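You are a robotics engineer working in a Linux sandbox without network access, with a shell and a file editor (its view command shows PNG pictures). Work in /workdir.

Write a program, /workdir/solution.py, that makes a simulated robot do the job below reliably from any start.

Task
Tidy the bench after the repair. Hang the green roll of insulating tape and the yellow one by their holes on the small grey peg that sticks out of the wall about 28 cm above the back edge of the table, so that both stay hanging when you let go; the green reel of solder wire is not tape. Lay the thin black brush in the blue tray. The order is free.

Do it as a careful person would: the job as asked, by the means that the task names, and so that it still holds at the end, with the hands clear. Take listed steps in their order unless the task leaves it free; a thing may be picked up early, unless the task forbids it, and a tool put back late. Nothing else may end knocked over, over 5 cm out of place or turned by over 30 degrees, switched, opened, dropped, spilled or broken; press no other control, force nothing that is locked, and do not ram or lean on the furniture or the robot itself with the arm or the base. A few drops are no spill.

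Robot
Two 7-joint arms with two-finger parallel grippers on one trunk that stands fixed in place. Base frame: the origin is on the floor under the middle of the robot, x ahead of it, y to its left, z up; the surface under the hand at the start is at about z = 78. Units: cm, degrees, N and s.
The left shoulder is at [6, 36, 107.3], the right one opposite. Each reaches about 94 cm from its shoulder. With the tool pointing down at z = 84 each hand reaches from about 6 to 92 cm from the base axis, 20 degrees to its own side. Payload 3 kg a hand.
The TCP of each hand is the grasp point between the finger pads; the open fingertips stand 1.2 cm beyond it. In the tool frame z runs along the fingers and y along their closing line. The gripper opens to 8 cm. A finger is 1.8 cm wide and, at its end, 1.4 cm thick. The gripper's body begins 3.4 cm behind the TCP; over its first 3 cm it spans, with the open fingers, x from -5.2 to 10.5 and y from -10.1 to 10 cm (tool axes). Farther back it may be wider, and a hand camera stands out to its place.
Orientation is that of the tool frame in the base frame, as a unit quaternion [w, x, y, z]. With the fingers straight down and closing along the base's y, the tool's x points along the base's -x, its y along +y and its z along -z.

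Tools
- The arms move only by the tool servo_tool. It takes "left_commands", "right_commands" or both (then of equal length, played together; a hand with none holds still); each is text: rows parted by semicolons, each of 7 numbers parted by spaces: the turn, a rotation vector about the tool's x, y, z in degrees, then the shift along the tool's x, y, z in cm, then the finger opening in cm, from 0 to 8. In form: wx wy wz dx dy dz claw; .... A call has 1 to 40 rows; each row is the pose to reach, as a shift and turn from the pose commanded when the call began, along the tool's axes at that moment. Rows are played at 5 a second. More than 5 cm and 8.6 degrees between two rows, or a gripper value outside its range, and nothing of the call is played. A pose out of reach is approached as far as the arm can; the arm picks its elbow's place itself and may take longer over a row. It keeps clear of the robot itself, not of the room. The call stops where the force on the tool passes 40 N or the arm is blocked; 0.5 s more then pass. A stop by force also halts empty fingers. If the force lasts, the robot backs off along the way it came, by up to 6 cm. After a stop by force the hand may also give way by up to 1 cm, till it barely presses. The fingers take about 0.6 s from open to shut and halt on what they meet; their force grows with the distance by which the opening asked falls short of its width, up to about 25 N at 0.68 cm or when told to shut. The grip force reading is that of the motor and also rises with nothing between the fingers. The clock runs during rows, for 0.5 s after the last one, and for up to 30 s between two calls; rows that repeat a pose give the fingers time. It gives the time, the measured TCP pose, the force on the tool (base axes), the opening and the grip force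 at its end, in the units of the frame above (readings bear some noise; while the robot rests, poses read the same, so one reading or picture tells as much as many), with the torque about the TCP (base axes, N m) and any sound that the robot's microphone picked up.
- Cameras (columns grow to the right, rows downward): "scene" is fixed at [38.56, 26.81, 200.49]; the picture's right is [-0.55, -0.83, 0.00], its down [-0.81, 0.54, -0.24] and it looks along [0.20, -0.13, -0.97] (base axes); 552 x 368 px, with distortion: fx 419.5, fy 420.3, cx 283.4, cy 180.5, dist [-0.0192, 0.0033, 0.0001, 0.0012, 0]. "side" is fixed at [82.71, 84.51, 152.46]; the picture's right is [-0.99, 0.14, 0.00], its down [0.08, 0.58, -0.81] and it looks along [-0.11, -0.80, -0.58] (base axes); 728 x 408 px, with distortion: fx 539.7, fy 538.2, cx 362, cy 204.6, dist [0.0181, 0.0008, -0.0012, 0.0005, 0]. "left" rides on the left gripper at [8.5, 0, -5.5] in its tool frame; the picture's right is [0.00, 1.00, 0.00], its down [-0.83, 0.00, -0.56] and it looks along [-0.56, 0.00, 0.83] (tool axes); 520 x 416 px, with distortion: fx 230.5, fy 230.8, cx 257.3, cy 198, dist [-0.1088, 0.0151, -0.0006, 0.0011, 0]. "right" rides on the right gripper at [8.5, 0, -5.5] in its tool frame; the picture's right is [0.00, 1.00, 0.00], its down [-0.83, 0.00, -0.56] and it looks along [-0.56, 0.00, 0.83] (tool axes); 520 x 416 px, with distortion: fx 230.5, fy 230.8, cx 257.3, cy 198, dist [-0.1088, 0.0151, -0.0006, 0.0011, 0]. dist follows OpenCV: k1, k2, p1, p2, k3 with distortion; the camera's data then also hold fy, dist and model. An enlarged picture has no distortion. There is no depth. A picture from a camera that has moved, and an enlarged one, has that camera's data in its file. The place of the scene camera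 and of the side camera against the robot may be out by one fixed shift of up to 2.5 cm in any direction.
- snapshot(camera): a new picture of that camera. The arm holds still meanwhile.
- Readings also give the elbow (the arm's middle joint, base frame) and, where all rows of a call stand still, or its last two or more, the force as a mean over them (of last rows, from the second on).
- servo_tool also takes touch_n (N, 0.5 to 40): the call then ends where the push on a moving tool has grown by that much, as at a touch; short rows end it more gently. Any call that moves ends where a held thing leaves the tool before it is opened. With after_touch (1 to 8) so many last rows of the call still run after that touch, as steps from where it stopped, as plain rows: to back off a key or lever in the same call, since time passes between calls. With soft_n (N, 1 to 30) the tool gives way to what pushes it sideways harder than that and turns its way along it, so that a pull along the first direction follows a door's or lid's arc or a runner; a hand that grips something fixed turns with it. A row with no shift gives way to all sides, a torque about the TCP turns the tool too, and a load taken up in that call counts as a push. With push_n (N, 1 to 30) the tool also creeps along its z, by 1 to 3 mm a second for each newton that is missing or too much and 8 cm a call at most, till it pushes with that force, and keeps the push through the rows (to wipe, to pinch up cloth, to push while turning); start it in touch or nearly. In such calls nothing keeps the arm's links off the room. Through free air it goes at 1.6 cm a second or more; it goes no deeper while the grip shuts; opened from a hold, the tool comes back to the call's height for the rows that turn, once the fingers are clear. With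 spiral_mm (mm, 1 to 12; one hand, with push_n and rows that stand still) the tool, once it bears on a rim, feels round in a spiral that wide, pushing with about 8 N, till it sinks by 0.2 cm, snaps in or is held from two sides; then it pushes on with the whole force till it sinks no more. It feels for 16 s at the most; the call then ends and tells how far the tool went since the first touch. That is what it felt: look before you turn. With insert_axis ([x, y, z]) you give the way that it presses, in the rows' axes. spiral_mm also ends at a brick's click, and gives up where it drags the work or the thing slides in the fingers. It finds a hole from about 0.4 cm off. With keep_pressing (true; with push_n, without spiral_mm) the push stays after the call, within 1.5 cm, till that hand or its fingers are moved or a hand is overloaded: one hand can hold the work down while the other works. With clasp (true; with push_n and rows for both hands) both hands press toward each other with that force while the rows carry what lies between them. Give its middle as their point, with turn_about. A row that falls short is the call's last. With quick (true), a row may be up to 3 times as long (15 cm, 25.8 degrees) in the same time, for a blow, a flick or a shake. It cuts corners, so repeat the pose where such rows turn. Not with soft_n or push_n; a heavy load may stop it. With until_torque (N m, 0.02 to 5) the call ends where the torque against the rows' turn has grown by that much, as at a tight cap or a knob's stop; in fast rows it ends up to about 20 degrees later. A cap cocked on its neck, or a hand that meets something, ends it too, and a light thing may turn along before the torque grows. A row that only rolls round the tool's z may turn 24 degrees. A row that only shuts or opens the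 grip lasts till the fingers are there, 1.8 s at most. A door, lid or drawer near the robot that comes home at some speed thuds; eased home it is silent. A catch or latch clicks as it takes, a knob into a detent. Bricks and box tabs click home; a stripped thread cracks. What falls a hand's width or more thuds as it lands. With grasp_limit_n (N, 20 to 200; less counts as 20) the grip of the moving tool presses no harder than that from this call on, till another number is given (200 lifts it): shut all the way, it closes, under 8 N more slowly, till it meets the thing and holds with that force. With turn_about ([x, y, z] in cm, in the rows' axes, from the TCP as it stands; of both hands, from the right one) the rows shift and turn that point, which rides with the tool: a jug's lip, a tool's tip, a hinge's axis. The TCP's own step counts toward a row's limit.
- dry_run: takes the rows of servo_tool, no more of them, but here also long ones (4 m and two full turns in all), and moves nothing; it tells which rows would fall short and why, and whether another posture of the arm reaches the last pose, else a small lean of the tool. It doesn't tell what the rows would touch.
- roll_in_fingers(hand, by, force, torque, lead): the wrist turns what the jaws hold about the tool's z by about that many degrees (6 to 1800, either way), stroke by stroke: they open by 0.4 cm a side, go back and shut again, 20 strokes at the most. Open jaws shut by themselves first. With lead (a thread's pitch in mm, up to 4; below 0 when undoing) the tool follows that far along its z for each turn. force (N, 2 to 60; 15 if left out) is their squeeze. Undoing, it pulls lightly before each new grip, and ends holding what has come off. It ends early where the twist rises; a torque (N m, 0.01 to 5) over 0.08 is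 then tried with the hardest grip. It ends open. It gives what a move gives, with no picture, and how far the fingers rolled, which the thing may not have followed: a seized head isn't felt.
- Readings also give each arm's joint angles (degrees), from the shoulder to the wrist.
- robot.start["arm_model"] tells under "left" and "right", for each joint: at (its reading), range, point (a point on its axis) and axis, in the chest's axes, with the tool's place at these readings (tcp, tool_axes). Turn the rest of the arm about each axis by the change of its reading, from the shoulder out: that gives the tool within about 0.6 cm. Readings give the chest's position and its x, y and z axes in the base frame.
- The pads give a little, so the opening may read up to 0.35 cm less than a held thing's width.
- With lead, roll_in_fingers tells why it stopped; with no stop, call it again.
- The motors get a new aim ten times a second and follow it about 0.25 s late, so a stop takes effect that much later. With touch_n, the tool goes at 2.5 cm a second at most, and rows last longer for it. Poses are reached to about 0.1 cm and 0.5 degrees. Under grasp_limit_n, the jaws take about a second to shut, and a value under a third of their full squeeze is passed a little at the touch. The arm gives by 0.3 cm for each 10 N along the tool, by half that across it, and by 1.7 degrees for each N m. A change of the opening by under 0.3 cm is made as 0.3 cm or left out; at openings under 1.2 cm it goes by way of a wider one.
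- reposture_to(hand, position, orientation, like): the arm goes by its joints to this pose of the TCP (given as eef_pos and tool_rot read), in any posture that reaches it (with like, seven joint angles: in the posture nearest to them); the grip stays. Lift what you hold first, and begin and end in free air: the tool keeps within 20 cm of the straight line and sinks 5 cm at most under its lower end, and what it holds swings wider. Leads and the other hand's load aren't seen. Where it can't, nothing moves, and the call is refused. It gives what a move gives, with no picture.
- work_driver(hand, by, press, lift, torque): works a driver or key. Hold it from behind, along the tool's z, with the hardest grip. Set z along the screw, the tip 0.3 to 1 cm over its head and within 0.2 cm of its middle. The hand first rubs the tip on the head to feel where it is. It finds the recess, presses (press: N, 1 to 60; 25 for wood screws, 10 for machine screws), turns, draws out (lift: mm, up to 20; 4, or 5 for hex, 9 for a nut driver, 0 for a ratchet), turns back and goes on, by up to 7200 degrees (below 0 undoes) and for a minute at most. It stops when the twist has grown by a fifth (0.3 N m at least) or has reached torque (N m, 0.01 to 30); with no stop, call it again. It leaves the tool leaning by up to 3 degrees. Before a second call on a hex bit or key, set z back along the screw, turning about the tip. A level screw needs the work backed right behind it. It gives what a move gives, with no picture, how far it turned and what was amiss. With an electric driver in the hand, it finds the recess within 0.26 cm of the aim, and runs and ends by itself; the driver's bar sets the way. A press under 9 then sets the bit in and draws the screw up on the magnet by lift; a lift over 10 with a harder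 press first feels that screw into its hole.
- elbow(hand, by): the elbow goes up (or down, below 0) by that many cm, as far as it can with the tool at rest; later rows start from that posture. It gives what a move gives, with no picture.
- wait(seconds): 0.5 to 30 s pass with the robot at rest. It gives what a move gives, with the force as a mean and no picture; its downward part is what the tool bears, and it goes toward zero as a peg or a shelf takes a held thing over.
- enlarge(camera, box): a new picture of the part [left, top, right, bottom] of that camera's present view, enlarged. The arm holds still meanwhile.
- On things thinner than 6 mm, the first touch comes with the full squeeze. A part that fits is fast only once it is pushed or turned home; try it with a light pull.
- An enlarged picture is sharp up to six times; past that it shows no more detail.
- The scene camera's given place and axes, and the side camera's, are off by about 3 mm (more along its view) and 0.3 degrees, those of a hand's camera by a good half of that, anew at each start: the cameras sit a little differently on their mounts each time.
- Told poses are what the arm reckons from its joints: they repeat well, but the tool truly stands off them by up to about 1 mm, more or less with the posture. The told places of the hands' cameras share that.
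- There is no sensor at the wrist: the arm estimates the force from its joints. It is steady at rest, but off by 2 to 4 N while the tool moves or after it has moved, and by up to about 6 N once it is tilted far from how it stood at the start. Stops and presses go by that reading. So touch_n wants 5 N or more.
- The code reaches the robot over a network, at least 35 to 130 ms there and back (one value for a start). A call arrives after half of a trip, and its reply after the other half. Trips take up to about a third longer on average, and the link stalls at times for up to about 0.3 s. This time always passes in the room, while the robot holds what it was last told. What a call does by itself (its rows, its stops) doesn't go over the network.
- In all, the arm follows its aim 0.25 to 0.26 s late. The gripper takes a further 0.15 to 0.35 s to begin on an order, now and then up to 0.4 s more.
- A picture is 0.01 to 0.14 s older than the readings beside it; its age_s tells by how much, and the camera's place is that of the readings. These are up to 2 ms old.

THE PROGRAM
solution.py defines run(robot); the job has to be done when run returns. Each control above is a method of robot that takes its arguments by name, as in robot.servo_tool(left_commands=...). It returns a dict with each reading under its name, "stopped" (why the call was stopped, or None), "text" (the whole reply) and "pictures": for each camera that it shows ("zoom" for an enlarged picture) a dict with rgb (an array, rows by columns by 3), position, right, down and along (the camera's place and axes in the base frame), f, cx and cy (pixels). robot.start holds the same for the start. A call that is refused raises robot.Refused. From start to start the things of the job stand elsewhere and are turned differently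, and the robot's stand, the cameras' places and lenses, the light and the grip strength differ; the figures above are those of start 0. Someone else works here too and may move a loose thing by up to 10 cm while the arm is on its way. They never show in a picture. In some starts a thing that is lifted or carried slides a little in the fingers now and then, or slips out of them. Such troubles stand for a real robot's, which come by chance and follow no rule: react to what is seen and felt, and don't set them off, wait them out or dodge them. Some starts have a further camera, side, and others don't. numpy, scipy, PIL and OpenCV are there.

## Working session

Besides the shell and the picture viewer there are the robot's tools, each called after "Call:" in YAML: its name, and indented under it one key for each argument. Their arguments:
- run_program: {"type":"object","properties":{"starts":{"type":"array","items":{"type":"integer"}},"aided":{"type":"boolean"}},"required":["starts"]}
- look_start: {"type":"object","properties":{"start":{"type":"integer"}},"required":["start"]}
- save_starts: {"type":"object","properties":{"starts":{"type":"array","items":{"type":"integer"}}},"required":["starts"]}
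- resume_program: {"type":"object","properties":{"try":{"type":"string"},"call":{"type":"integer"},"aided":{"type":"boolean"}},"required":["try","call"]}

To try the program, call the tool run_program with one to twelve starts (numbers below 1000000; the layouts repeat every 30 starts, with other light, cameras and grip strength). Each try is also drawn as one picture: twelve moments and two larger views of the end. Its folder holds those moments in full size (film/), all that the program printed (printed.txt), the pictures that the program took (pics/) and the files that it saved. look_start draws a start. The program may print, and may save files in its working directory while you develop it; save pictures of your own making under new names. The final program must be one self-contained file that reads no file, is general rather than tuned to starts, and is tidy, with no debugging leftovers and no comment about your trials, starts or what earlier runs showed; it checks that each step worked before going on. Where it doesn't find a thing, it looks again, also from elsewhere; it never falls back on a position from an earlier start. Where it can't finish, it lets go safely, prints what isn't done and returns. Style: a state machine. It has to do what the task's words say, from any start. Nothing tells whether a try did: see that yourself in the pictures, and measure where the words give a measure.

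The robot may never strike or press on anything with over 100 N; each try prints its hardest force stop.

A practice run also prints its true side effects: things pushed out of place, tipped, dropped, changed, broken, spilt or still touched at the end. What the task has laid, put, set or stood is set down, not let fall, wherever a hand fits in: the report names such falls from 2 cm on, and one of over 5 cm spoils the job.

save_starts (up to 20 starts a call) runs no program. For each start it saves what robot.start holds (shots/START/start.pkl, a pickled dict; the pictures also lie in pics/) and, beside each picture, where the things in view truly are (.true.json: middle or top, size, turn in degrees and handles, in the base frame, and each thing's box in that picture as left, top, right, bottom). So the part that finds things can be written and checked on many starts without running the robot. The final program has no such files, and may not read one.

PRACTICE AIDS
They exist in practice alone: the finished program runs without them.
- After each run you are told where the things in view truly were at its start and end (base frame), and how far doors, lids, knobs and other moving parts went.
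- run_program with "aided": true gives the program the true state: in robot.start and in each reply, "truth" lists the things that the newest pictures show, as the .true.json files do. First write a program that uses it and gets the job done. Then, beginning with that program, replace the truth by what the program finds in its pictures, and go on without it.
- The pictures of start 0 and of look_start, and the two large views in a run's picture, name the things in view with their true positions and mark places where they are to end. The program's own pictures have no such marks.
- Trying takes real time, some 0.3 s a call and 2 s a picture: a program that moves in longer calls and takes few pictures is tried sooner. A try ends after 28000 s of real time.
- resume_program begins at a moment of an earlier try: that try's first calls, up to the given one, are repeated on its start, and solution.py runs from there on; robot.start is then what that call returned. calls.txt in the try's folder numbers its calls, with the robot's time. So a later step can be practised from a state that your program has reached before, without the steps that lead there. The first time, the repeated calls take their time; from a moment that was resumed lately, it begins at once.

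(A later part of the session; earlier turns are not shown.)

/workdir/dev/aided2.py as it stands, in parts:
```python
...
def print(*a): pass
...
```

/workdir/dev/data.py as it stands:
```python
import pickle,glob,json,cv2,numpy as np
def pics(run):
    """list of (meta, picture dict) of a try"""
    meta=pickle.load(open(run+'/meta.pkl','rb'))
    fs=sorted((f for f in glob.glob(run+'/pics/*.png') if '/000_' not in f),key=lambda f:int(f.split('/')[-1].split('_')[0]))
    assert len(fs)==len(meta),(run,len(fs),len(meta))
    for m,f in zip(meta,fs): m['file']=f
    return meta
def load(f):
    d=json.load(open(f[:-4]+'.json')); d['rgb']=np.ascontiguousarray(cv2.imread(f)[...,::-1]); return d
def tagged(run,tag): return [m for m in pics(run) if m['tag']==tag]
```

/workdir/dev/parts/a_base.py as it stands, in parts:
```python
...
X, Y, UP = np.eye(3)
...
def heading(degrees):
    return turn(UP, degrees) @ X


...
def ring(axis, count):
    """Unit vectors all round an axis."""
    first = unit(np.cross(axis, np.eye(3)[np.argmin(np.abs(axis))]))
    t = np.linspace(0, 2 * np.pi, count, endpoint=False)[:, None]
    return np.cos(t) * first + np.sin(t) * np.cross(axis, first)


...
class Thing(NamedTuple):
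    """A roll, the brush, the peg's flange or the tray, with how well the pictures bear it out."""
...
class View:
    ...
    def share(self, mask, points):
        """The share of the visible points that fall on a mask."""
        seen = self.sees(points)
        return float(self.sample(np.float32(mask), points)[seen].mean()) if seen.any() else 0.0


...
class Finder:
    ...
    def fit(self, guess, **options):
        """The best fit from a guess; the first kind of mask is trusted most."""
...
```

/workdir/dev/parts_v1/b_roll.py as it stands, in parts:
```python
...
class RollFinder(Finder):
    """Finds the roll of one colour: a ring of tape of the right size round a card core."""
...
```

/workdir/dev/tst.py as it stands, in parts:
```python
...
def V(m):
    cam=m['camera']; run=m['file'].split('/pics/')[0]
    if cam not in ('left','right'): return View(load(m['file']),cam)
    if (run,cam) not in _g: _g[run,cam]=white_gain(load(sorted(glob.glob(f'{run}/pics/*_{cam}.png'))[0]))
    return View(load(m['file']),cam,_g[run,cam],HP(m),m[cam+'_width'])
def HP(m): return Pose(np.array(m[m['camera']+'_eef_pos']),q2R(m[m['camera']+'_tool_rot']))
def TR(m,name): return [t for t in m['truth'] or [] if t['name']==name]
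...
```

View /workdir/view/m.png

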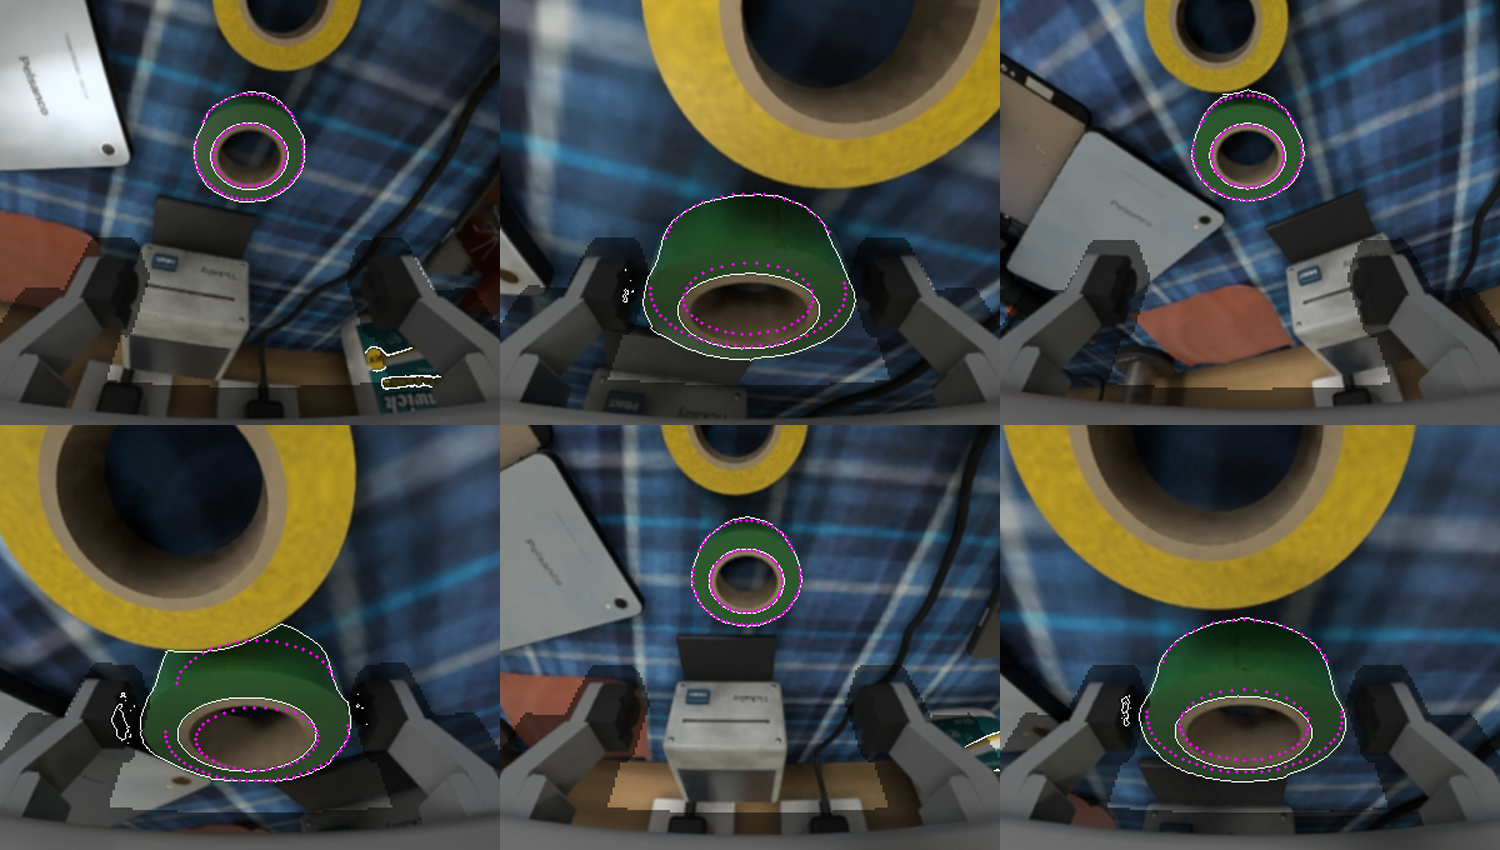

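```bash
cd /workdir; grep -E 'servo|repos|STATE' runs/010_start13/log.txt | head -34 | sed -E 's/ F .*//; s/ w [0-9.]+//' | cut -c1-100
cat > /tmp/t2.py <<'EOF'
exec(open('/workdir/dev/tst.py').read())
rng=np.random.default_rng(0)
res={}
for run in sorted(glob.glob('/workdir/runs/00[78]_*')+glob.glob('/workdir/runs/010_*')):
    n=0
    for m in pics(run):
        if m['tag']!='grip_roll' or m['left_width']<7: continue
        hp=HP(m); T=[np.array(t['centre']) for t in TR(m,'insulating tape') if abs(t['tilt'])%180<3]
        T=[c for c in T if np.linalg.norm((c-hp.at)[:2])<0.6]
        if not T: continue
        n+=1
        if n>8: break
        v=V(m); c=T[0]; kind='low' if hp.at[2]<82 else 'hover'
        Fs=[RollFinder([v],k) for k in ('green','yellow')]
        F=max(Fs,key=lambda F:v.share(F.field_sets[0][0][1]<0,c+.9*UP+2.6*ring(UP,40)))
        for name,o in (('hard',dict(hold_z=1e3,hold_axis=1e4)),('z10',dict(hold_z=10,hold_axis=1e4)),('z2',dict(hold_z=2,hold_axis=1e4)),('z2a',dict(hold_z=2,hold_axis=300))):
            r=F.fit(Thing(c+np.append(rng.normal(0,.12,2),0),UP),**o); res.setdefault((kind,name),[]).append((r.score,np.linalg.norm((r.centre-c)[:2]),r.centre[2]-78.9))
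        for d in (0.15,.7,1.2,2,3):
            g=c+d*heading(rng.uniform(0,360))
            res.setdefault((kind,f'cover{d}'),[]).append((max(v.share(fs[0][1]<0,g+.9*UP+2.58*ring(UP,40)) for fs in F.field_sets),0,0))
for k in sorted(res):
    a=np.array(res[k]); print(k,len(a),'score',np.percentile(a[:,0],[0,5,25,50,95,100]),'err',np.percentile(a[:,1],[50,95,100]),'z',np.percentile(a[:,2],[0,50,100]))
EOF
python3 /tmp/t2.py
```

```text
STATE next_task 
  #1 servo r 2.8 [47.94, -41.38, 117.32] [6, -25, -12, 129, -5, 76, -3]
STATE find_peg the green roll
  #2 servo l 5.3 [69.95, 38.11, 119.96] [0, 0, -2, 109, 1, 46, -3]
  #4 servo l 7.4 [70.06, 21.95, 119.97] [8, 2, 6, 105, -8, 47, 18]
  #7 servo l 10.1 [85.14, 24.79, 118.04] [9, 27, 0, 77, -7, 41, 57]
  #10 servo l 12.6 [90.14, 24.04, 110.23] [24, 39, -20, 84, 0, 1, 105]
  #13 servo l 14.7 [84.09, 20.91, 105.99] [29, 32, -21, 97, -6, 6, 80]
  #16 servo l 16.7 [78.69, 20.95, 103.0] [20, 26, -9, 98, -3, 32, 60]
STATE find_roll the green roll
  #17 servo l 19.2 [72.36, 21.92, 103.14] [9, 32, 3, 77, 1, 81, 12]
  #19 servo l 20.5 [71.42, 18.0, 103.07] [12, 32, 4, 77, 1, 81, 15]
  #21 servo l 22.1 [75.4, 13.07, 103.02] [15, 47, 4, 53, 0, 90, 18]
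  #23 servo l 23.6 [78.68, 18.18, 103.0] [12, 62, 4, 26, -1, 102, 14]
  #25 servo l 24.7 [77.71, 19.82, 103.08] [12, 72, 2, 6, 0, 112, 13]
  #27 servo l 25.7 [77.71, 19.68, 103.14] [12, 72, 2, 6, 0, 112, 13]
STATE grip_roll the green roll
STATE recover the green roll
STATE next_task the green roll
STATE find_roll the green roll
  #55 servo l 32.8 [77.61, 19.57, 103.12] [12, 72, 2, 7, 0, 112, 13]
  #57 servo l 33.8 [77.47, 19.49, 103.19] [12, 72, 2, 6, 0, 112, 13]
  #59 servo l 35.0 [76.93, 17.36, 103.2] [14, 72, 2, 6, 1, 112, 15]
  #61 servo l 36.8 [78.74, 18.15, 103.06] [14, 60, -2, 28, 5, 101, 13]
  #63 servo l 38.3 [75.52, 23.06, 103.16] [11, 40, -2, 64, 3, 86, 9]
  #65 servo l 39.5 [75.46, 18.26, 103.1] [14, 42, -1, 61, 3, 87, 13]
STATE grip_roll the green roll
  #68 servo l 45.2 [74.98, 18.03, 94.4] [19, 36, -6, 85, 5, 59, 42]
  #69 servo l 46.2 [75.01, 18.19, 88.44] [19, 41, -6, 86, 5, 53, 42]
  #71 servo l 50.5 [75.01, 18.11, 79.3] [19, 50, -5, 85, 5, 45, 42]
  #73 servo l 52.6 [74.99, 18.12, 79.32] [19, 50, -5, 85, 5, 45, 42]
  #74 servo l 54.2 [75.01, 18.23, 88.43] [19, 41, -6, 86, 5, 53, 42]
  #76 servo l 55.6 [75.0, 18.08, 94.38] [19, 36, -6, 85, 4, 59, 42]
STATE carry_roll the green roll
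('hover', 'cover0.15') 45 score [0.99 1.   1.   1.   1.   1.  ] err [0. 0. 0.] z [0. 0. 0.]
('hover', 'cover0.7') 45 score [0.42 0.45 0.56 0.63 0.98 1.  ] err [0. 0. 0.] z [0. 0. 0.]
('hover', 'cover1.2') 45 score [0.28 0.29 0.35 0.38 0.47 0.48] err [0. 0. 0.] z [0. 0. 0.]
('hover', 'cover2') 45 score [0.17 0.19 0.21 0.23 0.28 0.31] err [0. 0. 0.] z [0. 0. 0.]
('hover', 'cover3') 45 score [0.13 0.14 0.15 0.17 0.2  0.2 ] err [0. 0. 0.] z [0. 0. 0.]
('hover', 'hard') 45 score [0.83 0.88 0.94 0.97 1.   1.  ] err [0.2  0.33 0.37] z [-0. -0.  0.]
('hover', 'z10') 45 score [0.84 0.89 0.94 0.98 1.   1.  ] err [0.21 0.32 0.34] z [-0.05 -0.    0.06]
('hover', 'z2') 45 score [0.88 0.91 0.95 0.99 1.   1.  ] err [0.18 0.33 0.36] z [-0.23 -0.    0.27]
('hover', 'z2a') 45 score [0.88 0.91 0.95 0.99 1.   1.  ] err [0.17 0.33 0.36] z [-0.22 -0.    0.27]
('low', 'cover0.15') 40 score [0.62 0.65 0.74 1.   1.   1.  ] err [0. 0. 0.] z [0. 0. 0.]
('low', 'cover0.7') 40 score [0.27 0.46 0.59 0.64 0.87 1.  ] err [0. 0. 0.] z [0. 0. 0.]
('low', 'cover1.2') 40 score [0.25 0.29 0.43 0.5  0.73 0.91] err [0. 0. 0.] z [0. 0. 0.]
('low', 'cover2') 40 score [0.17 0.19 0.25 0.35 0.45 0.47] err [0. 0. 0.] z [0. 0. 0.]
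('low', 'cover3') 40 score [0.1  0.13 0.17 0.25 0.31 0.34] err [0. 0. 0.] z [0. 0. 0.]
('low', 'hard') 40 score [0.26 0.28 0.69 0.91 1.   1.  ] err [0.2  1.16 1.18] z [-0.  0.  0.]
('low', 'z10') 40 score [0.3  0.37 0.8  0.92 1.   1.  ] err [0.2  0.97 0.98] z [-0.11  0.02  0.12]
('low', 'z2') 40 score [0.75 0.82 0.91 0.98 1.   1.  ] err [0.17 0.36 0.4 ] z [-0.23  0.08  0.57]
('low', 'z2a') 40 score [0.75 0.82 0.9  0.99 1.   1.  ] err [0.18 0.35 0.39] z [-0.22  0.08  0.56]
```

```bash
cd /workdir; wc -l dev/parts/*.py; cat dev/build.sh; cat dev/parts/a_base.py dev/parts/b_roll.py
```

```text
  290 dev/parts/a_base.py
   92 dev/parts/b_roll.py
   85 dev/parts/c_peg.py
  106 dev/parts/d_brush.py
  196 dev/parts/e_cloud.py
  142 dev/parts/f_arm.py
  449 dev/parts/g_job.py
 1360 total
#!/bin/bash
# build.sh dev [extra files] | final
cd /workdir
if [ "$1" = final ]; then cat dev/parts/*.py > solution.py; else shift; cat dev/parts/*.py dev/hook.py dev/hook2.py "$@" > solution.py; fi
python3 -m py_compile solution.py && wc -l solution.py; rm -rf __pycache__
"""Hang both rolls of insulating tape on the wall peg and lay the brush in the blue tray.

The left hand hangs the rolls and the right hand lays the brush. Things are found by fitting their
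shapes to camera pictures, and are looked at again before every grip and every release.
Units are cm, degrees and N. Places are in the base frame unless said otherwise.
"""
import itertools
from dataclasses import dataclass
from enum import Enum, auto
from typing import NamedTuple

import cv2
import numpy as np
from scipy import ndimage
from scipy.spatial import cKDTree
from scipy.spatial.transform import Rotation

X, Y, UP = np.eye(3)
TABLE_Z = 78.0
PEG_Z = TABLE_Z + 28.0

ROLL_RADIUS, ROLL_HALF, CORE_RADIUS, HOLE_RADIUS = 3.1, 0.9, 2.07, 1.7
BRUSH_HALF, BRUSH_NECK, HANDLE_RADIUS, HEAD_RADIUS, BRUSH_HEIGHT = 7.75, 4.3, 0.48, 0.7, 0.8
TRAY_HALF, TRAY_RIM, TRAY_FLOOR = np.array([10.0, 13.0]), 3.5, 0.3
FLANGE_RADIUS, ROD_RADIUS = 1.4, 0.3
PEG_BEND, PEG_TIP = (6.55, 0.4), (7.77, 1.4)  # out from the flange, and up
PEG_SAG = 1.2  # how far the middle of a hanging roll is below that of the flange


# ---------------------------------------------------------------- geometry

def unit(v):
    return v / np.maximum(np.linalg.norm(v, axis=-1, keepdims=True), 1e-9)


def angle(a, b):
    return np.degrees(np.arccos(np.clip(unit(a) @ unit(b), -1, 1)))


def turn(axis, degrees):
    return Rotation.from_rotvec(unit(axis) * degrees, degrees=True).as_matrix()


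def heading(degrees):
    return turn(UP, degrees) @ X


def orient(yaw=0, pitch=0, roll=0):
    """Tool axes as columns: fingers down, rolled, pitched forward, then yawed."""
    return turn(UP, yaw) @ turn(Y, -pitch) @ np.diag([-1.0, 1, -1]) @ turn(UP, roll)


def ring(axis, count):
    """Unit vectors all round an axis."""
    first = unit(np.cross(axis, np.eye(3)[np.argmin(np.abs(axis))]))
    t = np.linspace(0, 2 * np.pi, count, endpoint=False)[:, None]
    return np.cos(t) * first + np.sin(t) * np.cross(axis, first)


def square(half, step):
    """The offsets (x, y, 0) of a square grid; rows run along x and columns along y."""
    ticks = step * np.arange(-round(half / step), round(half / step) + 1)
    return np.stack(np.meshgrid(ticks, ticks, [0.0], indexing='ij'), -1)[:, :, 0]


def at_height(place, z):
    return np.array([place[0], place[1], z], float)


def rod_sides(a, b, radius, eye, count):
    """Points along both edges of a round rod from a to b, as the eye sees it."""
    line = np.linspace(a, b, count)
    aside = radius * unit(np.cross(b - a, eye - line))
    return np.vstack([line + aside, line - aside])


class Pose(NamedTuple):
    """A place of the TCP with the tool's axes as columns."""
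    at: np.ndarray
    axes: np.ndarray

    def to_tool(self, points):
        return (points - self.at) @ self.axes

    def to_base(self, points):
        return self.at + np.asarray(points) @ self.axes.T

    def backed(self, distance):
        return Pose(self.at - distance * self.axes[:, 2], self.axes)

    def raised(self, distance):
        return Pose(self.at + distance * UP, self.axes)

    def off(self, other):
        """How far apart two poses are, with ten degrees counted as a centimetre."""
        swing = np.degrees(np.arccos(np.clip((np.trace(self.axes.T @ other.axes) - 1) / 2, -1, 1)))
        return max(np.linalg.norm(self.at - other.at), swing / 10)


class Thing(NamedTuple):
    """A roll, the brush, the peg's flange or the tray, with how well the pictures bear it out."""
    centre: np.ndarray
    axis: np.ndarray
    score: float = 0.0

    def in_tool(self, pose):
        return Thing(pose.to_tool(self.centre), self.axis @ pose.axes, self.score)

    def in_base(self, pose):
        return Thing(pose.to_base(self.centre), pose.axes @ self.axis, self.score)


def best_of(things):
    return max(things, key=lambda thing: thing.score, default=Thing(np.zeros(3), UP))


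def finger_boxes(opening):
    """The fingers as boxes (low corner, high corner) in the tool frame."""
    inner = opening / 2
    boxes = [((-0.95, inner, -1.0), (0.95, inner + 1.45, 1.2)),
             ((-1.1, inner + 0.4, -3.4), (1.1, inner + 2.7, -1.0))]
    mirrored = [((lo[0], -hi[1], lo[2]), (hi[0], -lo[1], hi[2])) for lo, hi in boxes]
    return np.array(boxes + mirrored)


BODY_BOXES = np.array([((-2.4, -10.2, -5.0), (2.4, 10.2, -3.7)),     # palm
                       ((-3.3, -10.4, -11.0), (3.3, 10.4, -5.0)),
                       ((-5.3, -3.0, -11.0), (10.6, 3.0, -3.4)),     # camera and its bracket
                       ((-6.0, -6.0, -25.0), (6.0, 6.0, -11.0))])    # wrist


# ---------------------------------------------------------------- pictures

class View:
    """A picture with its camera model. `clear` marks the pixels that the camera's own hand leaves free."""

    def __init__(self, picture, camera, gain=1.0, hand=None, opening=8.0):
        self.source = camera, gain, hand, opening
        self.rgb = cv2.GaussianBlur(picture['rgb'].astype(np.float32), (0, 0), 0.6) * np.float32(gain)
        self.eye = np.array(picture['position'], float)
        self.axes = np.array([picture['right'], picture['down'], picture['along']], float)
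        self.focal = np.array([picture['f'], picture.get('fy', picture['f'])], float)
        self.middle = np.array([picture['cx'], picture['cy']], float)
        self.lens = np.array(picture.get('dist', np.zeros(5)), float)
        self.size = np.array(self.rgb.shape[1::-1])
        self.clear = np.ones(self.rgb.shape[:2], np.float32)
        if hand is not None:
            self._hide_hand(hand, opening)

    def _hide_hand(self, hand, opening):
        u, v = np.meshgrid(np.arange(0, self.size[0], 2.0), np.arange(0, self.size[1], 2.0))
        rays, eye = self.rays(np.stack([u, v], -1)) @ hand.axes, hand.to_tool(self.eye)
        hit = np.zeros(u.shape, bool)
        for box in [*finger_boxes(opening), BODY_BOXES[0]]:
            enter, leave = np.sort((box - eye)[:, None, None] / (rays + 1e-9), axis=0)
            hit |= (enter.max(-1) < leave.min(-1)) & (leave.min(-1) > 0)
        hit = ndimage.binary_dilation(hit, iterations=2)
        self.clear = cv2.resize(np.float32(~hit), tuple(self.size), interpolation=cv2.INTER_NEAREST)

    def project(self, points):
        """Pixels of points; far outside the picture for points that the camera can't see."""
        local = (points - self.eye) @ self.axes.T
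        x, y = np.moveaxis(local[..., :2] / np.maximum(local[..., 2:], 1e-3), -1, 0)
        r2 = np.minimum(x * x + y * y, 4.0)
        k1, k2, p1, p2, k3 = self.lens
        radial = 1 + r2 * (k1 + r2 * (k2 + r2 * k3))
        bent = np.stack([x * radial + 2 * p1 * x * y + p2 * (r2 + 2 * x * x),
                         y * radial + 2 * p2 * x * y + p1 * (r2 + 2 * y * y)], -1)
        return np.where((r2 < 4.0)[..., None], bent * self.focal + self.middle, -1e4)

    def rays(self, pixels):
        pixels = np.asarray(pixels, float)
        matrix = np.array([[self.focal[0], 0, self.middle[0]], [0, self.focal[1], self.middle[1]], [0, 0, 1]])
        flat = cv2.undistortPoints(pixels.reshape(-1, 1, 2), matrix, self.lens).reshape(pixels.shape)
        return unit(np.concatenate([flat, np.ones_like(flat[..., :1])], -1) @ self.axes)

    def on_level(self, pixel, z):
        ray = self.rays(pixel)
        return self.eye + ray * (z - self.eye[2]) / min(ray[2], -1e-3)

    def pixel_size(self, point):
        return max((point - self.eye) @ self.axes[2], 1.0) / self.focal[0]

    def sample(self, image, points):
        """Values of an image of this view at the points; zero outside it."""
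        pixels = self.project(points).astype(np.float32)
        values = cv2.remap(image, pixels.reshape(-1, pixels.shape[-2], 2), None, cv2.INTER_LINEAR)
        return values.reshape(pixels.shape[:-1] + image.shape[2:])

    def blueness(self):
        red, _, blue = np.moveaxis(self.rgb, -1, 0)
        return (blue - red) / (blue + red + 10)

    def sees(self, points):
        return self.sample(self.clear, points) > 0.99

    def share(self, mask, points):
        """The share of the visible points that fall on a mask."""
        seen = self.sees(points)
        return float(self.sample(np.float32(mask), points)[seen].mean()) if seen.any() else 0.0


def enlarged(robot, view, point, radius):
    """An enlarged picture of what lies round a point, from a camera that has not moved since the view."""
    half = max(radius / view.pixel_size(point), 35)
    middle = np.clip(view.project(point), 20, view.size - 20)
    box = np.concatenate([np.maximum(middle - half, 0), np.minimum(middle + half, view.size)])
    reply = robot.enlarge(camera=view.source[0], box=[int(edge) for edge in box])
    return View(reply['pictures']['zoom'], *view.source)


def white_gain(picture):
    """Channel gains that turn the palm, at the foot of a hand camera's picture, neutral."""
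    height, width = picture['rgb'].shape[:2]
    palm = np.median(picture['rgb'][height - 20:height - 4, width // 8:-width // 8].reshape(-1, 3), axis=0) + 1
    return np.clip(palm.mean() / palm, 0.85, 1.18)


def signed_distance(mask):
    """Pixels to the edge of a mask, below zero inside it."""
    outside, inside = (cv2.distanceTransform(np.uint8(m), cv2.DIST_L2, cv2.DIST_MASK_PRECISE) for m in (~mask, mask))
    return cv2.GaussianBlur(np.clip(np.where(mask, 0.5 - inside, outside - 0.5), -300, 300), (0, 0), 0.8)


def fit_outline(outline, start, fields, hold_z=0.0, hold_axis=0.0, reach=1.0):
    """Moves a thing until its outline lies on the edges in all views.

    `fields` pairs each view with its distance to the edges. `hold_z` and `hold_axis` keep the
    height and the tilt near their first values, and `reach` is how far off the start may be.
    """
    centre, axis = start.centre.copy(), start.axis.copy()
    probes = np.vstack([np.zeros(3), 0.03 * np.eye(3)])[:, None]
    for tolerance in np.geomspace(reach, 0.12, 16):
        normal, pull = np.diag([0.3, 0.3, 0.3, 2, 2, 2]), np.zeros(6)
        for view, field in fields:
            points = outline(centre, axis, view.eye)
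            points = points[view.sees(points)]
            if len(points) < 8:
                continue
            values = view.sample(field, points + probes) * view.pixel_size(centre)
            slope = np.clip((values[1:] - values[0]).T / 0.03, -1.5, 1.5)
            rows = np.hstack([slope, np.cross(points - centre, slope)])
            weighted = rows.T / (1 + (values[0] / tolerance) ** 2) ** 2
            normal, pull = normal + weighted @ rows, pull - weighted @ values[0]
        tilt = np.hstack([np.zeros(3), np.cross(axis, UP)])
        normal[2, 2] += hold_z
        pull[2] += hold_z * (start.centre[2] - centre[2])
        if abs(start.axis[2]) > 0.99:
            normal[3:5, 3:5] += hold_axis * np.eye(2)
            pull[3:] += hold_axis * np.cross(axis, start.axis)
        else:
            normal += hold_axis * np.outer(tilt, tilt)
            pull += hold_axis * tilt * (start.axis[2] - axis[2])
        step = np.linalg.solve(normal, pull)
        centre, axis = centre + step[:3], Rotation.from_rotvec(step[3:]).apply(axis)
    return Thing(centre, axis)


def outline_match(points, view, field, slack=0.15):
    """The share of the visible outline points that lie on an edge."""
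    points = points[view.sees(points)]
    if len(points) < 8:
        return 0.0
    return float(np.mean(np.abs(view.sample(field, points)) < 0.8 + slack / view.pixel_size(points.mean(0))))


class Finder:
    """Fits a kind of thing to its colour in some views. Subclasses give `masks`, `outline` and `rate`."""

    def __init__(self, views):
        self.views = views
        self.field_sets = [[(view, signed_distance(mask)) for view, mask in zip(views, masks)]
                           for masks in zip(*map(self.masks, views))]

    def fit(self, guess, **options):
        """The best fit from a guess; the first kind of mask is trusted most."""
        fits = []
        for rank, fields in enumerate(self.field_sets):
            thing = fit_outline(self.outline, guess, fields, **options)
            marks, weights = np.transpose([self.rate(thing, view, field) for view, field in fields])
            score = marks @ weights / max(weights.sum(), 1e-6)
            fits.append(thing._replace(score=score * (0.94 if rank else 1.0)))
            if score > 0.9:
                break
        return best_of(fits)

    def along_sight(self, place, z):
        """Where a thing that the first view shows at `place` would be if it were at height z."""
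        eye = self.views[0].eye
        return eye + (place - eye) * (z - eye[2]) / (place[2] - eye[2])


# ---------------------------------------------------------------- the rolls

def near_face(centre, axis, eye):
    """The middle of the roll's face that is turned to the eye."""
    return centre + ROLL_HALF * axis * np.sign((eye - centre) @ axis + 1e-9)


def roll_silhouette(centre, axis, eye):
    out = ring(axis, 60)
    wall_seen = out @ (eye - centre) > ROLL_RADIUS
    rims = []
    for side in (axis, -axis):
        face_seen = side @ (eye - centre) > ROLL_HALF
        rims.append(centre + ROLL_HALF * side + ROLL_RADIUS * out[wall_seen != face_seen])
    return np.vstack(rims)


def roll_core(centre, axis, eye):
    return near_face(centre, axis, eye) + CORE_RADIUS * ring(axis, 40)


class RollFinder(Finder):
    """Finds the roll of one colour: a ring of tape of the right size round a card core."""

    def __init__(self, views, colour):
        self.colour = colour
        super().__init__(views)

    def masks(self, view):
        """A strict mask of the tape's colour, and a loose one for where its gloss pales it."""
        red, green, blue = np.moveaxis(view.rgb, -1, 0)
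        if self.colour == 'green':
            depth = (green - np.maximum(red, blue)) / (green + 6)
            return depth > 0.14, depth > 0.06
        depth = (np.minimum(red, green) - blue) / (np.minimum(red, green) + 6) * (green < 1.15 * red)
        return (depth > 0.46) & (green > 0.7 * red), (depth > 0.34) & (green > 0.75 * red)

    @staticmethod
    def outline(centre, axis, eye):
        if abs(unit(eye - centre) @ axis) < 0.2:
            return roll_silhouette(centre, axis, eye)
        return np.vstack([roll_silhouette(centre, axis, eye), roll_core(centre, axis, eye)])

    @staticmethod
    def rate(roll, view, field):
        """How well a view shows the roll's rim, tape and core (0 to 1), and how much that view counts."""
        shape = roll.centre, roll.axis, view.eye
        facing = abs(unit(view.eye - roll.centre) @ roll.axis)
        face, out = near_face(*shape), ring(roll.axis, 40)
        seen = view.sees(face + ROLL_RADIUS * out).mean()
        if facing < 0.2 or seen < 0.4:
            return 0.0, 0.0
        tape = view.share(field < 0, face + (ROLL_RADIUS + CORE_RADIUS) / 2 * out)
        hollow = view.share(field > 0, face + 0.8 * HOLE_RADIUS * out)
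        card = view.share(view.blueness() < -0.04, face + (CORE_RADIUS + HOLE_RADIUS) / 2 * out)
        rim = outline_match(roll_silhouette(*shape), view, field)
        core = outline_match(roll_core(*shape), view, field)
        return np.sqrt(rim * core * tape * hollow) * (0.6 + 0.4 * card), facing * seen

    def patches(self, near, within):
        """Where the patches of the colour, and the holes in them, would lie at the height of `near`."""
        places = []
        for view, field in self.field_sets[0][:2]:
            _, labels, stats, middles = cv2.connectedComponentsWithStats(np.uint8((field < 0) & (view.clear > 0)))
            for label in np.flatnonzero(stats[1:, cv2.CC_STAT_AREA] >= 30) + 1:
                holes, count = ndimage.label(ndimage.binary_fill_holes(labels == label) & (field > 0))
                hole_middles = [np.argwhere(holes == hole).mean(0)[::-1] for hole in range(1, min(count, 4) + 1)]
                for pixel in [middles[label], *hole_middles]:
                    place = view.on_level(pixel, near[2])
                    large = stats[label, cv2.CC_STAT_AREA] * view.pixel_size(place) ** 2 > 4
                    new = all(np.linalg.norm(place - other) > 1.2 for other in places)
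                    if large and new and np.linalg.norm(place - near) < within:
                        places.append(place)
        return places

    def search(self, near, within):
        """The best roll round a place on the bench: lying flat on the table, or else in any pose."""
        places = self.patches(at_height(near, TABLE_Z + 1.5), within)
        best = best_of(self.fit(Thing(at_height(place, TABLE_Z + ROLL_HALF), UP), hold_z=1e3, hold_axis=1e4)
                       for place in places)
        if best.score > 0.85:
            return best
        poses = [(2.5, UP), (6.5, UP)]
        poses += [(2.0, turn(heading(yaw), 30) @ UP) for yaw in range(0, 360, 120)]
        poses += [(ROLL_RADIUS, turn(heading(yaw), 75) @ UP) for yaw in range(0, 360, 60)]
        for place, (height, axis) in itertools.product(places, poses):
            roll = self.fit(Thing(self.along_sight(place, TABLE_Z + height), axis), reach=1.5)
            if roll.score > best.score + 0.03 and roll.centre[2] > TABLE_Z:
                best = roll
        return best._replace(axis=best.axis * np.sign(best.axis[2] + 1e-9))
```

```bash
cd /workdir; cat dev/parts/f_arm.py
```

```text
# ---------------------------------------------------------------- an arm and its camera

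class Setback(Exception):
    """A step did not work; the message says what was seen or felt."""
    COST = 1  # in tries


class NotFound(Setback):
    """A thing was looked for from every lookout, in vain."""
    COST = 7


class Arm:
    CAMERA = np.array([8.5, 0, -5.5])

    def __init__(self, robot, side):
        self.robot, self.side = robot, side
        self.reading = robot.start
        self.shoulder = np.array([6.0, 36.0 if side == 'left' else -36.0, 107.3])
        self.parked = Pose(self.shoulder * [1, 1.15, 1] + [42, 0, 10], orient())
        self.posture = robot.start[side + '_joint angles']
        self.opening = 8.0
        self.gain = None
        self.trail = []  # the poses that lead back out to free air

    @property
    def pose(self):
        w, x, y, z = self.reading[self.side + '_tool_rot']
        axes = Rotation.from_quat([x, y, z, w]).as_matrix()
        return Pose(np.array(self.reading[self.side + '_eef_pos'], float), axes)

    @property
    def width(self):
        return self.reading[self.side + '_width']

    def _rows(self, poses):
        here = self.pose
        rows = [(*Rotation.from_matrix(here.axes.T @ pose.axes).as_rotvec(degrees=True),
                 *here.to_tool(pose.at), self.opening) for pose in poses]
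        return {self.side + '_commands': ';'.join(' '.join(f'{value:.3f}' for value in row) for row in rows)}

    def _path(self, goals, step):
        poses = [self.pose]
        for goal in goals:
            last = poses[-1]
            swing = Rotation.from_matrix(last.axes.T @ goal.axes).as_rotvec(degrees=True)
            count = int(max(np.linalg.norm(swing) / 7, np.linalg.norm(goal.at - last.at) / step)) + 1
            poses += [Pose(last.at + part * (goal.at - last.at),
                           last.axes @ Rotation.from_rotvec(part * swing, degrees=True).as_matrix())
                      for part in np.arange(1, count + 1) / count]
        return poses[1:]

    def move(self, *goals, step=3.0, touch=None):
        """Goes straight from pose to pose. With `touch` it may end at that force; other stops are setbacks."""
        poses = self._path(goals, step)
        for first in range(0, len(poses), 24):
            guard = {'touch_n': touch} if touch else {}
            self.reading = self.robot.servo_tool(**self._rows(poses[first:first + 24]), **guard)
            stop = self.reading['stopped']
            if stop and touch and 'the force on the tool' in stop:
                return
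            if stop:
                raise Setback(stop.split(';')[0])

    def go(self, *goals, **options):
        """Moves, and makes sure that the hand has arrived."""
        self.move(*goals, **options)
        if self.pose.off(goals[-1]) > 0.3:
            self.move(goals[-1], **options)
        if self.pose.off(goals[-1]) > 0.8:
            raise Setback(f'the {self.side} hand fell short of its aim')

    def advance(self, *goals):
        """Goes in among things, and remembers the way out."""
        for goal in goals:
            self.trail.append(self.pose)
            self.go(goal)

    def feel(self, goal, touch=9, step=1.2):
        """Goes slowly toward a pose until something is touched; tells how far short of it the hand ended."""
        self.trail.append(self.pose)
        self.move(goal, step=step, touch=touch)
        return np.linalg.norm(self.pose.at - goal.at)

    def retreat(self, steps=None):
        """Goes back along the way that it came in."""
        for _ in range(len(self.trail) if steps is None else steps):
            self.move(self.trail[-1], step=2.0)
            self.trail.pop()

    def jaws(self, opening):
        self.opening = opening
        self.reading = self.robot.servo_tool(**self._rows([self.pose]))

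    def reaches(self, *goals):
        """Whether the arm can follow these poses one after another."""
        try:
            return 'short' not in self.robot.dry_run(**self._rows(goals))['text']
        except self.robot.Refused:
            return False

    def park(self):
        self.opening = 8.0
        self.move(self.parked)
        twisted = np.abs(np.subtract(self.reading[self.side + '_joint angles'], self.posture)[[2, 4]]).max() > 70
        if twisted or self.pose.off(self.parked) > 2:
            x, y, z, w = Rotation.from_matrix(self.parked.axes).as_quat().tolist()
            self.reading = self.robot.reposture_to(hand=self.side, position=self.parked.at.tolist(),
                                                   orientation=[w, x, y, z], like=self.posture)

    def strain(self, pose):
        """A cost for turning the wrist far or folding the arm tight; infinite past the wrist's range."""
        out, facing = pose.at - self.shoulder, np.cross(pose.axes[:, 1], UP)
        wrist = (np.degrees(np.arctan2(facing[1], facing[0]) - np.arctan2(out[1], out[0])) + 180) % 360 - 180
        if not -100 < wrist < 110:
            return np.inf
        return 0.003 * abs(wrist) + 0.15 * max(30 - np.linalg.norm(out[:2]), 0)

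    def look(self):
        picture = self.robot.snapshot(camera=self.side)['pictures'][self.side]
        if self.gain is None:
            self.gain = white_gain(picture)
        return View(picture, self.side, self.gain, self.pose, self.width)

    def vantage(self, place, back=7.0, aside=0.0):
        """A pose high over the bench from which a place is in the free part of the picture."""
        eye = np.array([np.clip(place[0] - back, 20, 68), place[1] + aside, TABLE_Z + 32])
        axes = orient(0, np.clip(np.degrees(np.arctan2(place[0] - eye[0], 31)) - 23, -25, 25))
        return Pose(eye - axes @ self.CAMERA, axes)

    def look_from(self, pose):
        self.opening = 8.0
        self.move(pose)
        return self.look()

    def look_round(self, place, back=7.0):
        """Five views of a place from spots close together. The first is from the middle, where the hand ends."""
        middle = self.vantage(place, back)
        shifts = -4 * X, -5 * Y, 3.5 * X, 5 * Y, 0
        return [self.look_from(Pose(middle.at + shift, middle.axes)) for shift in shifts][::-1]
```

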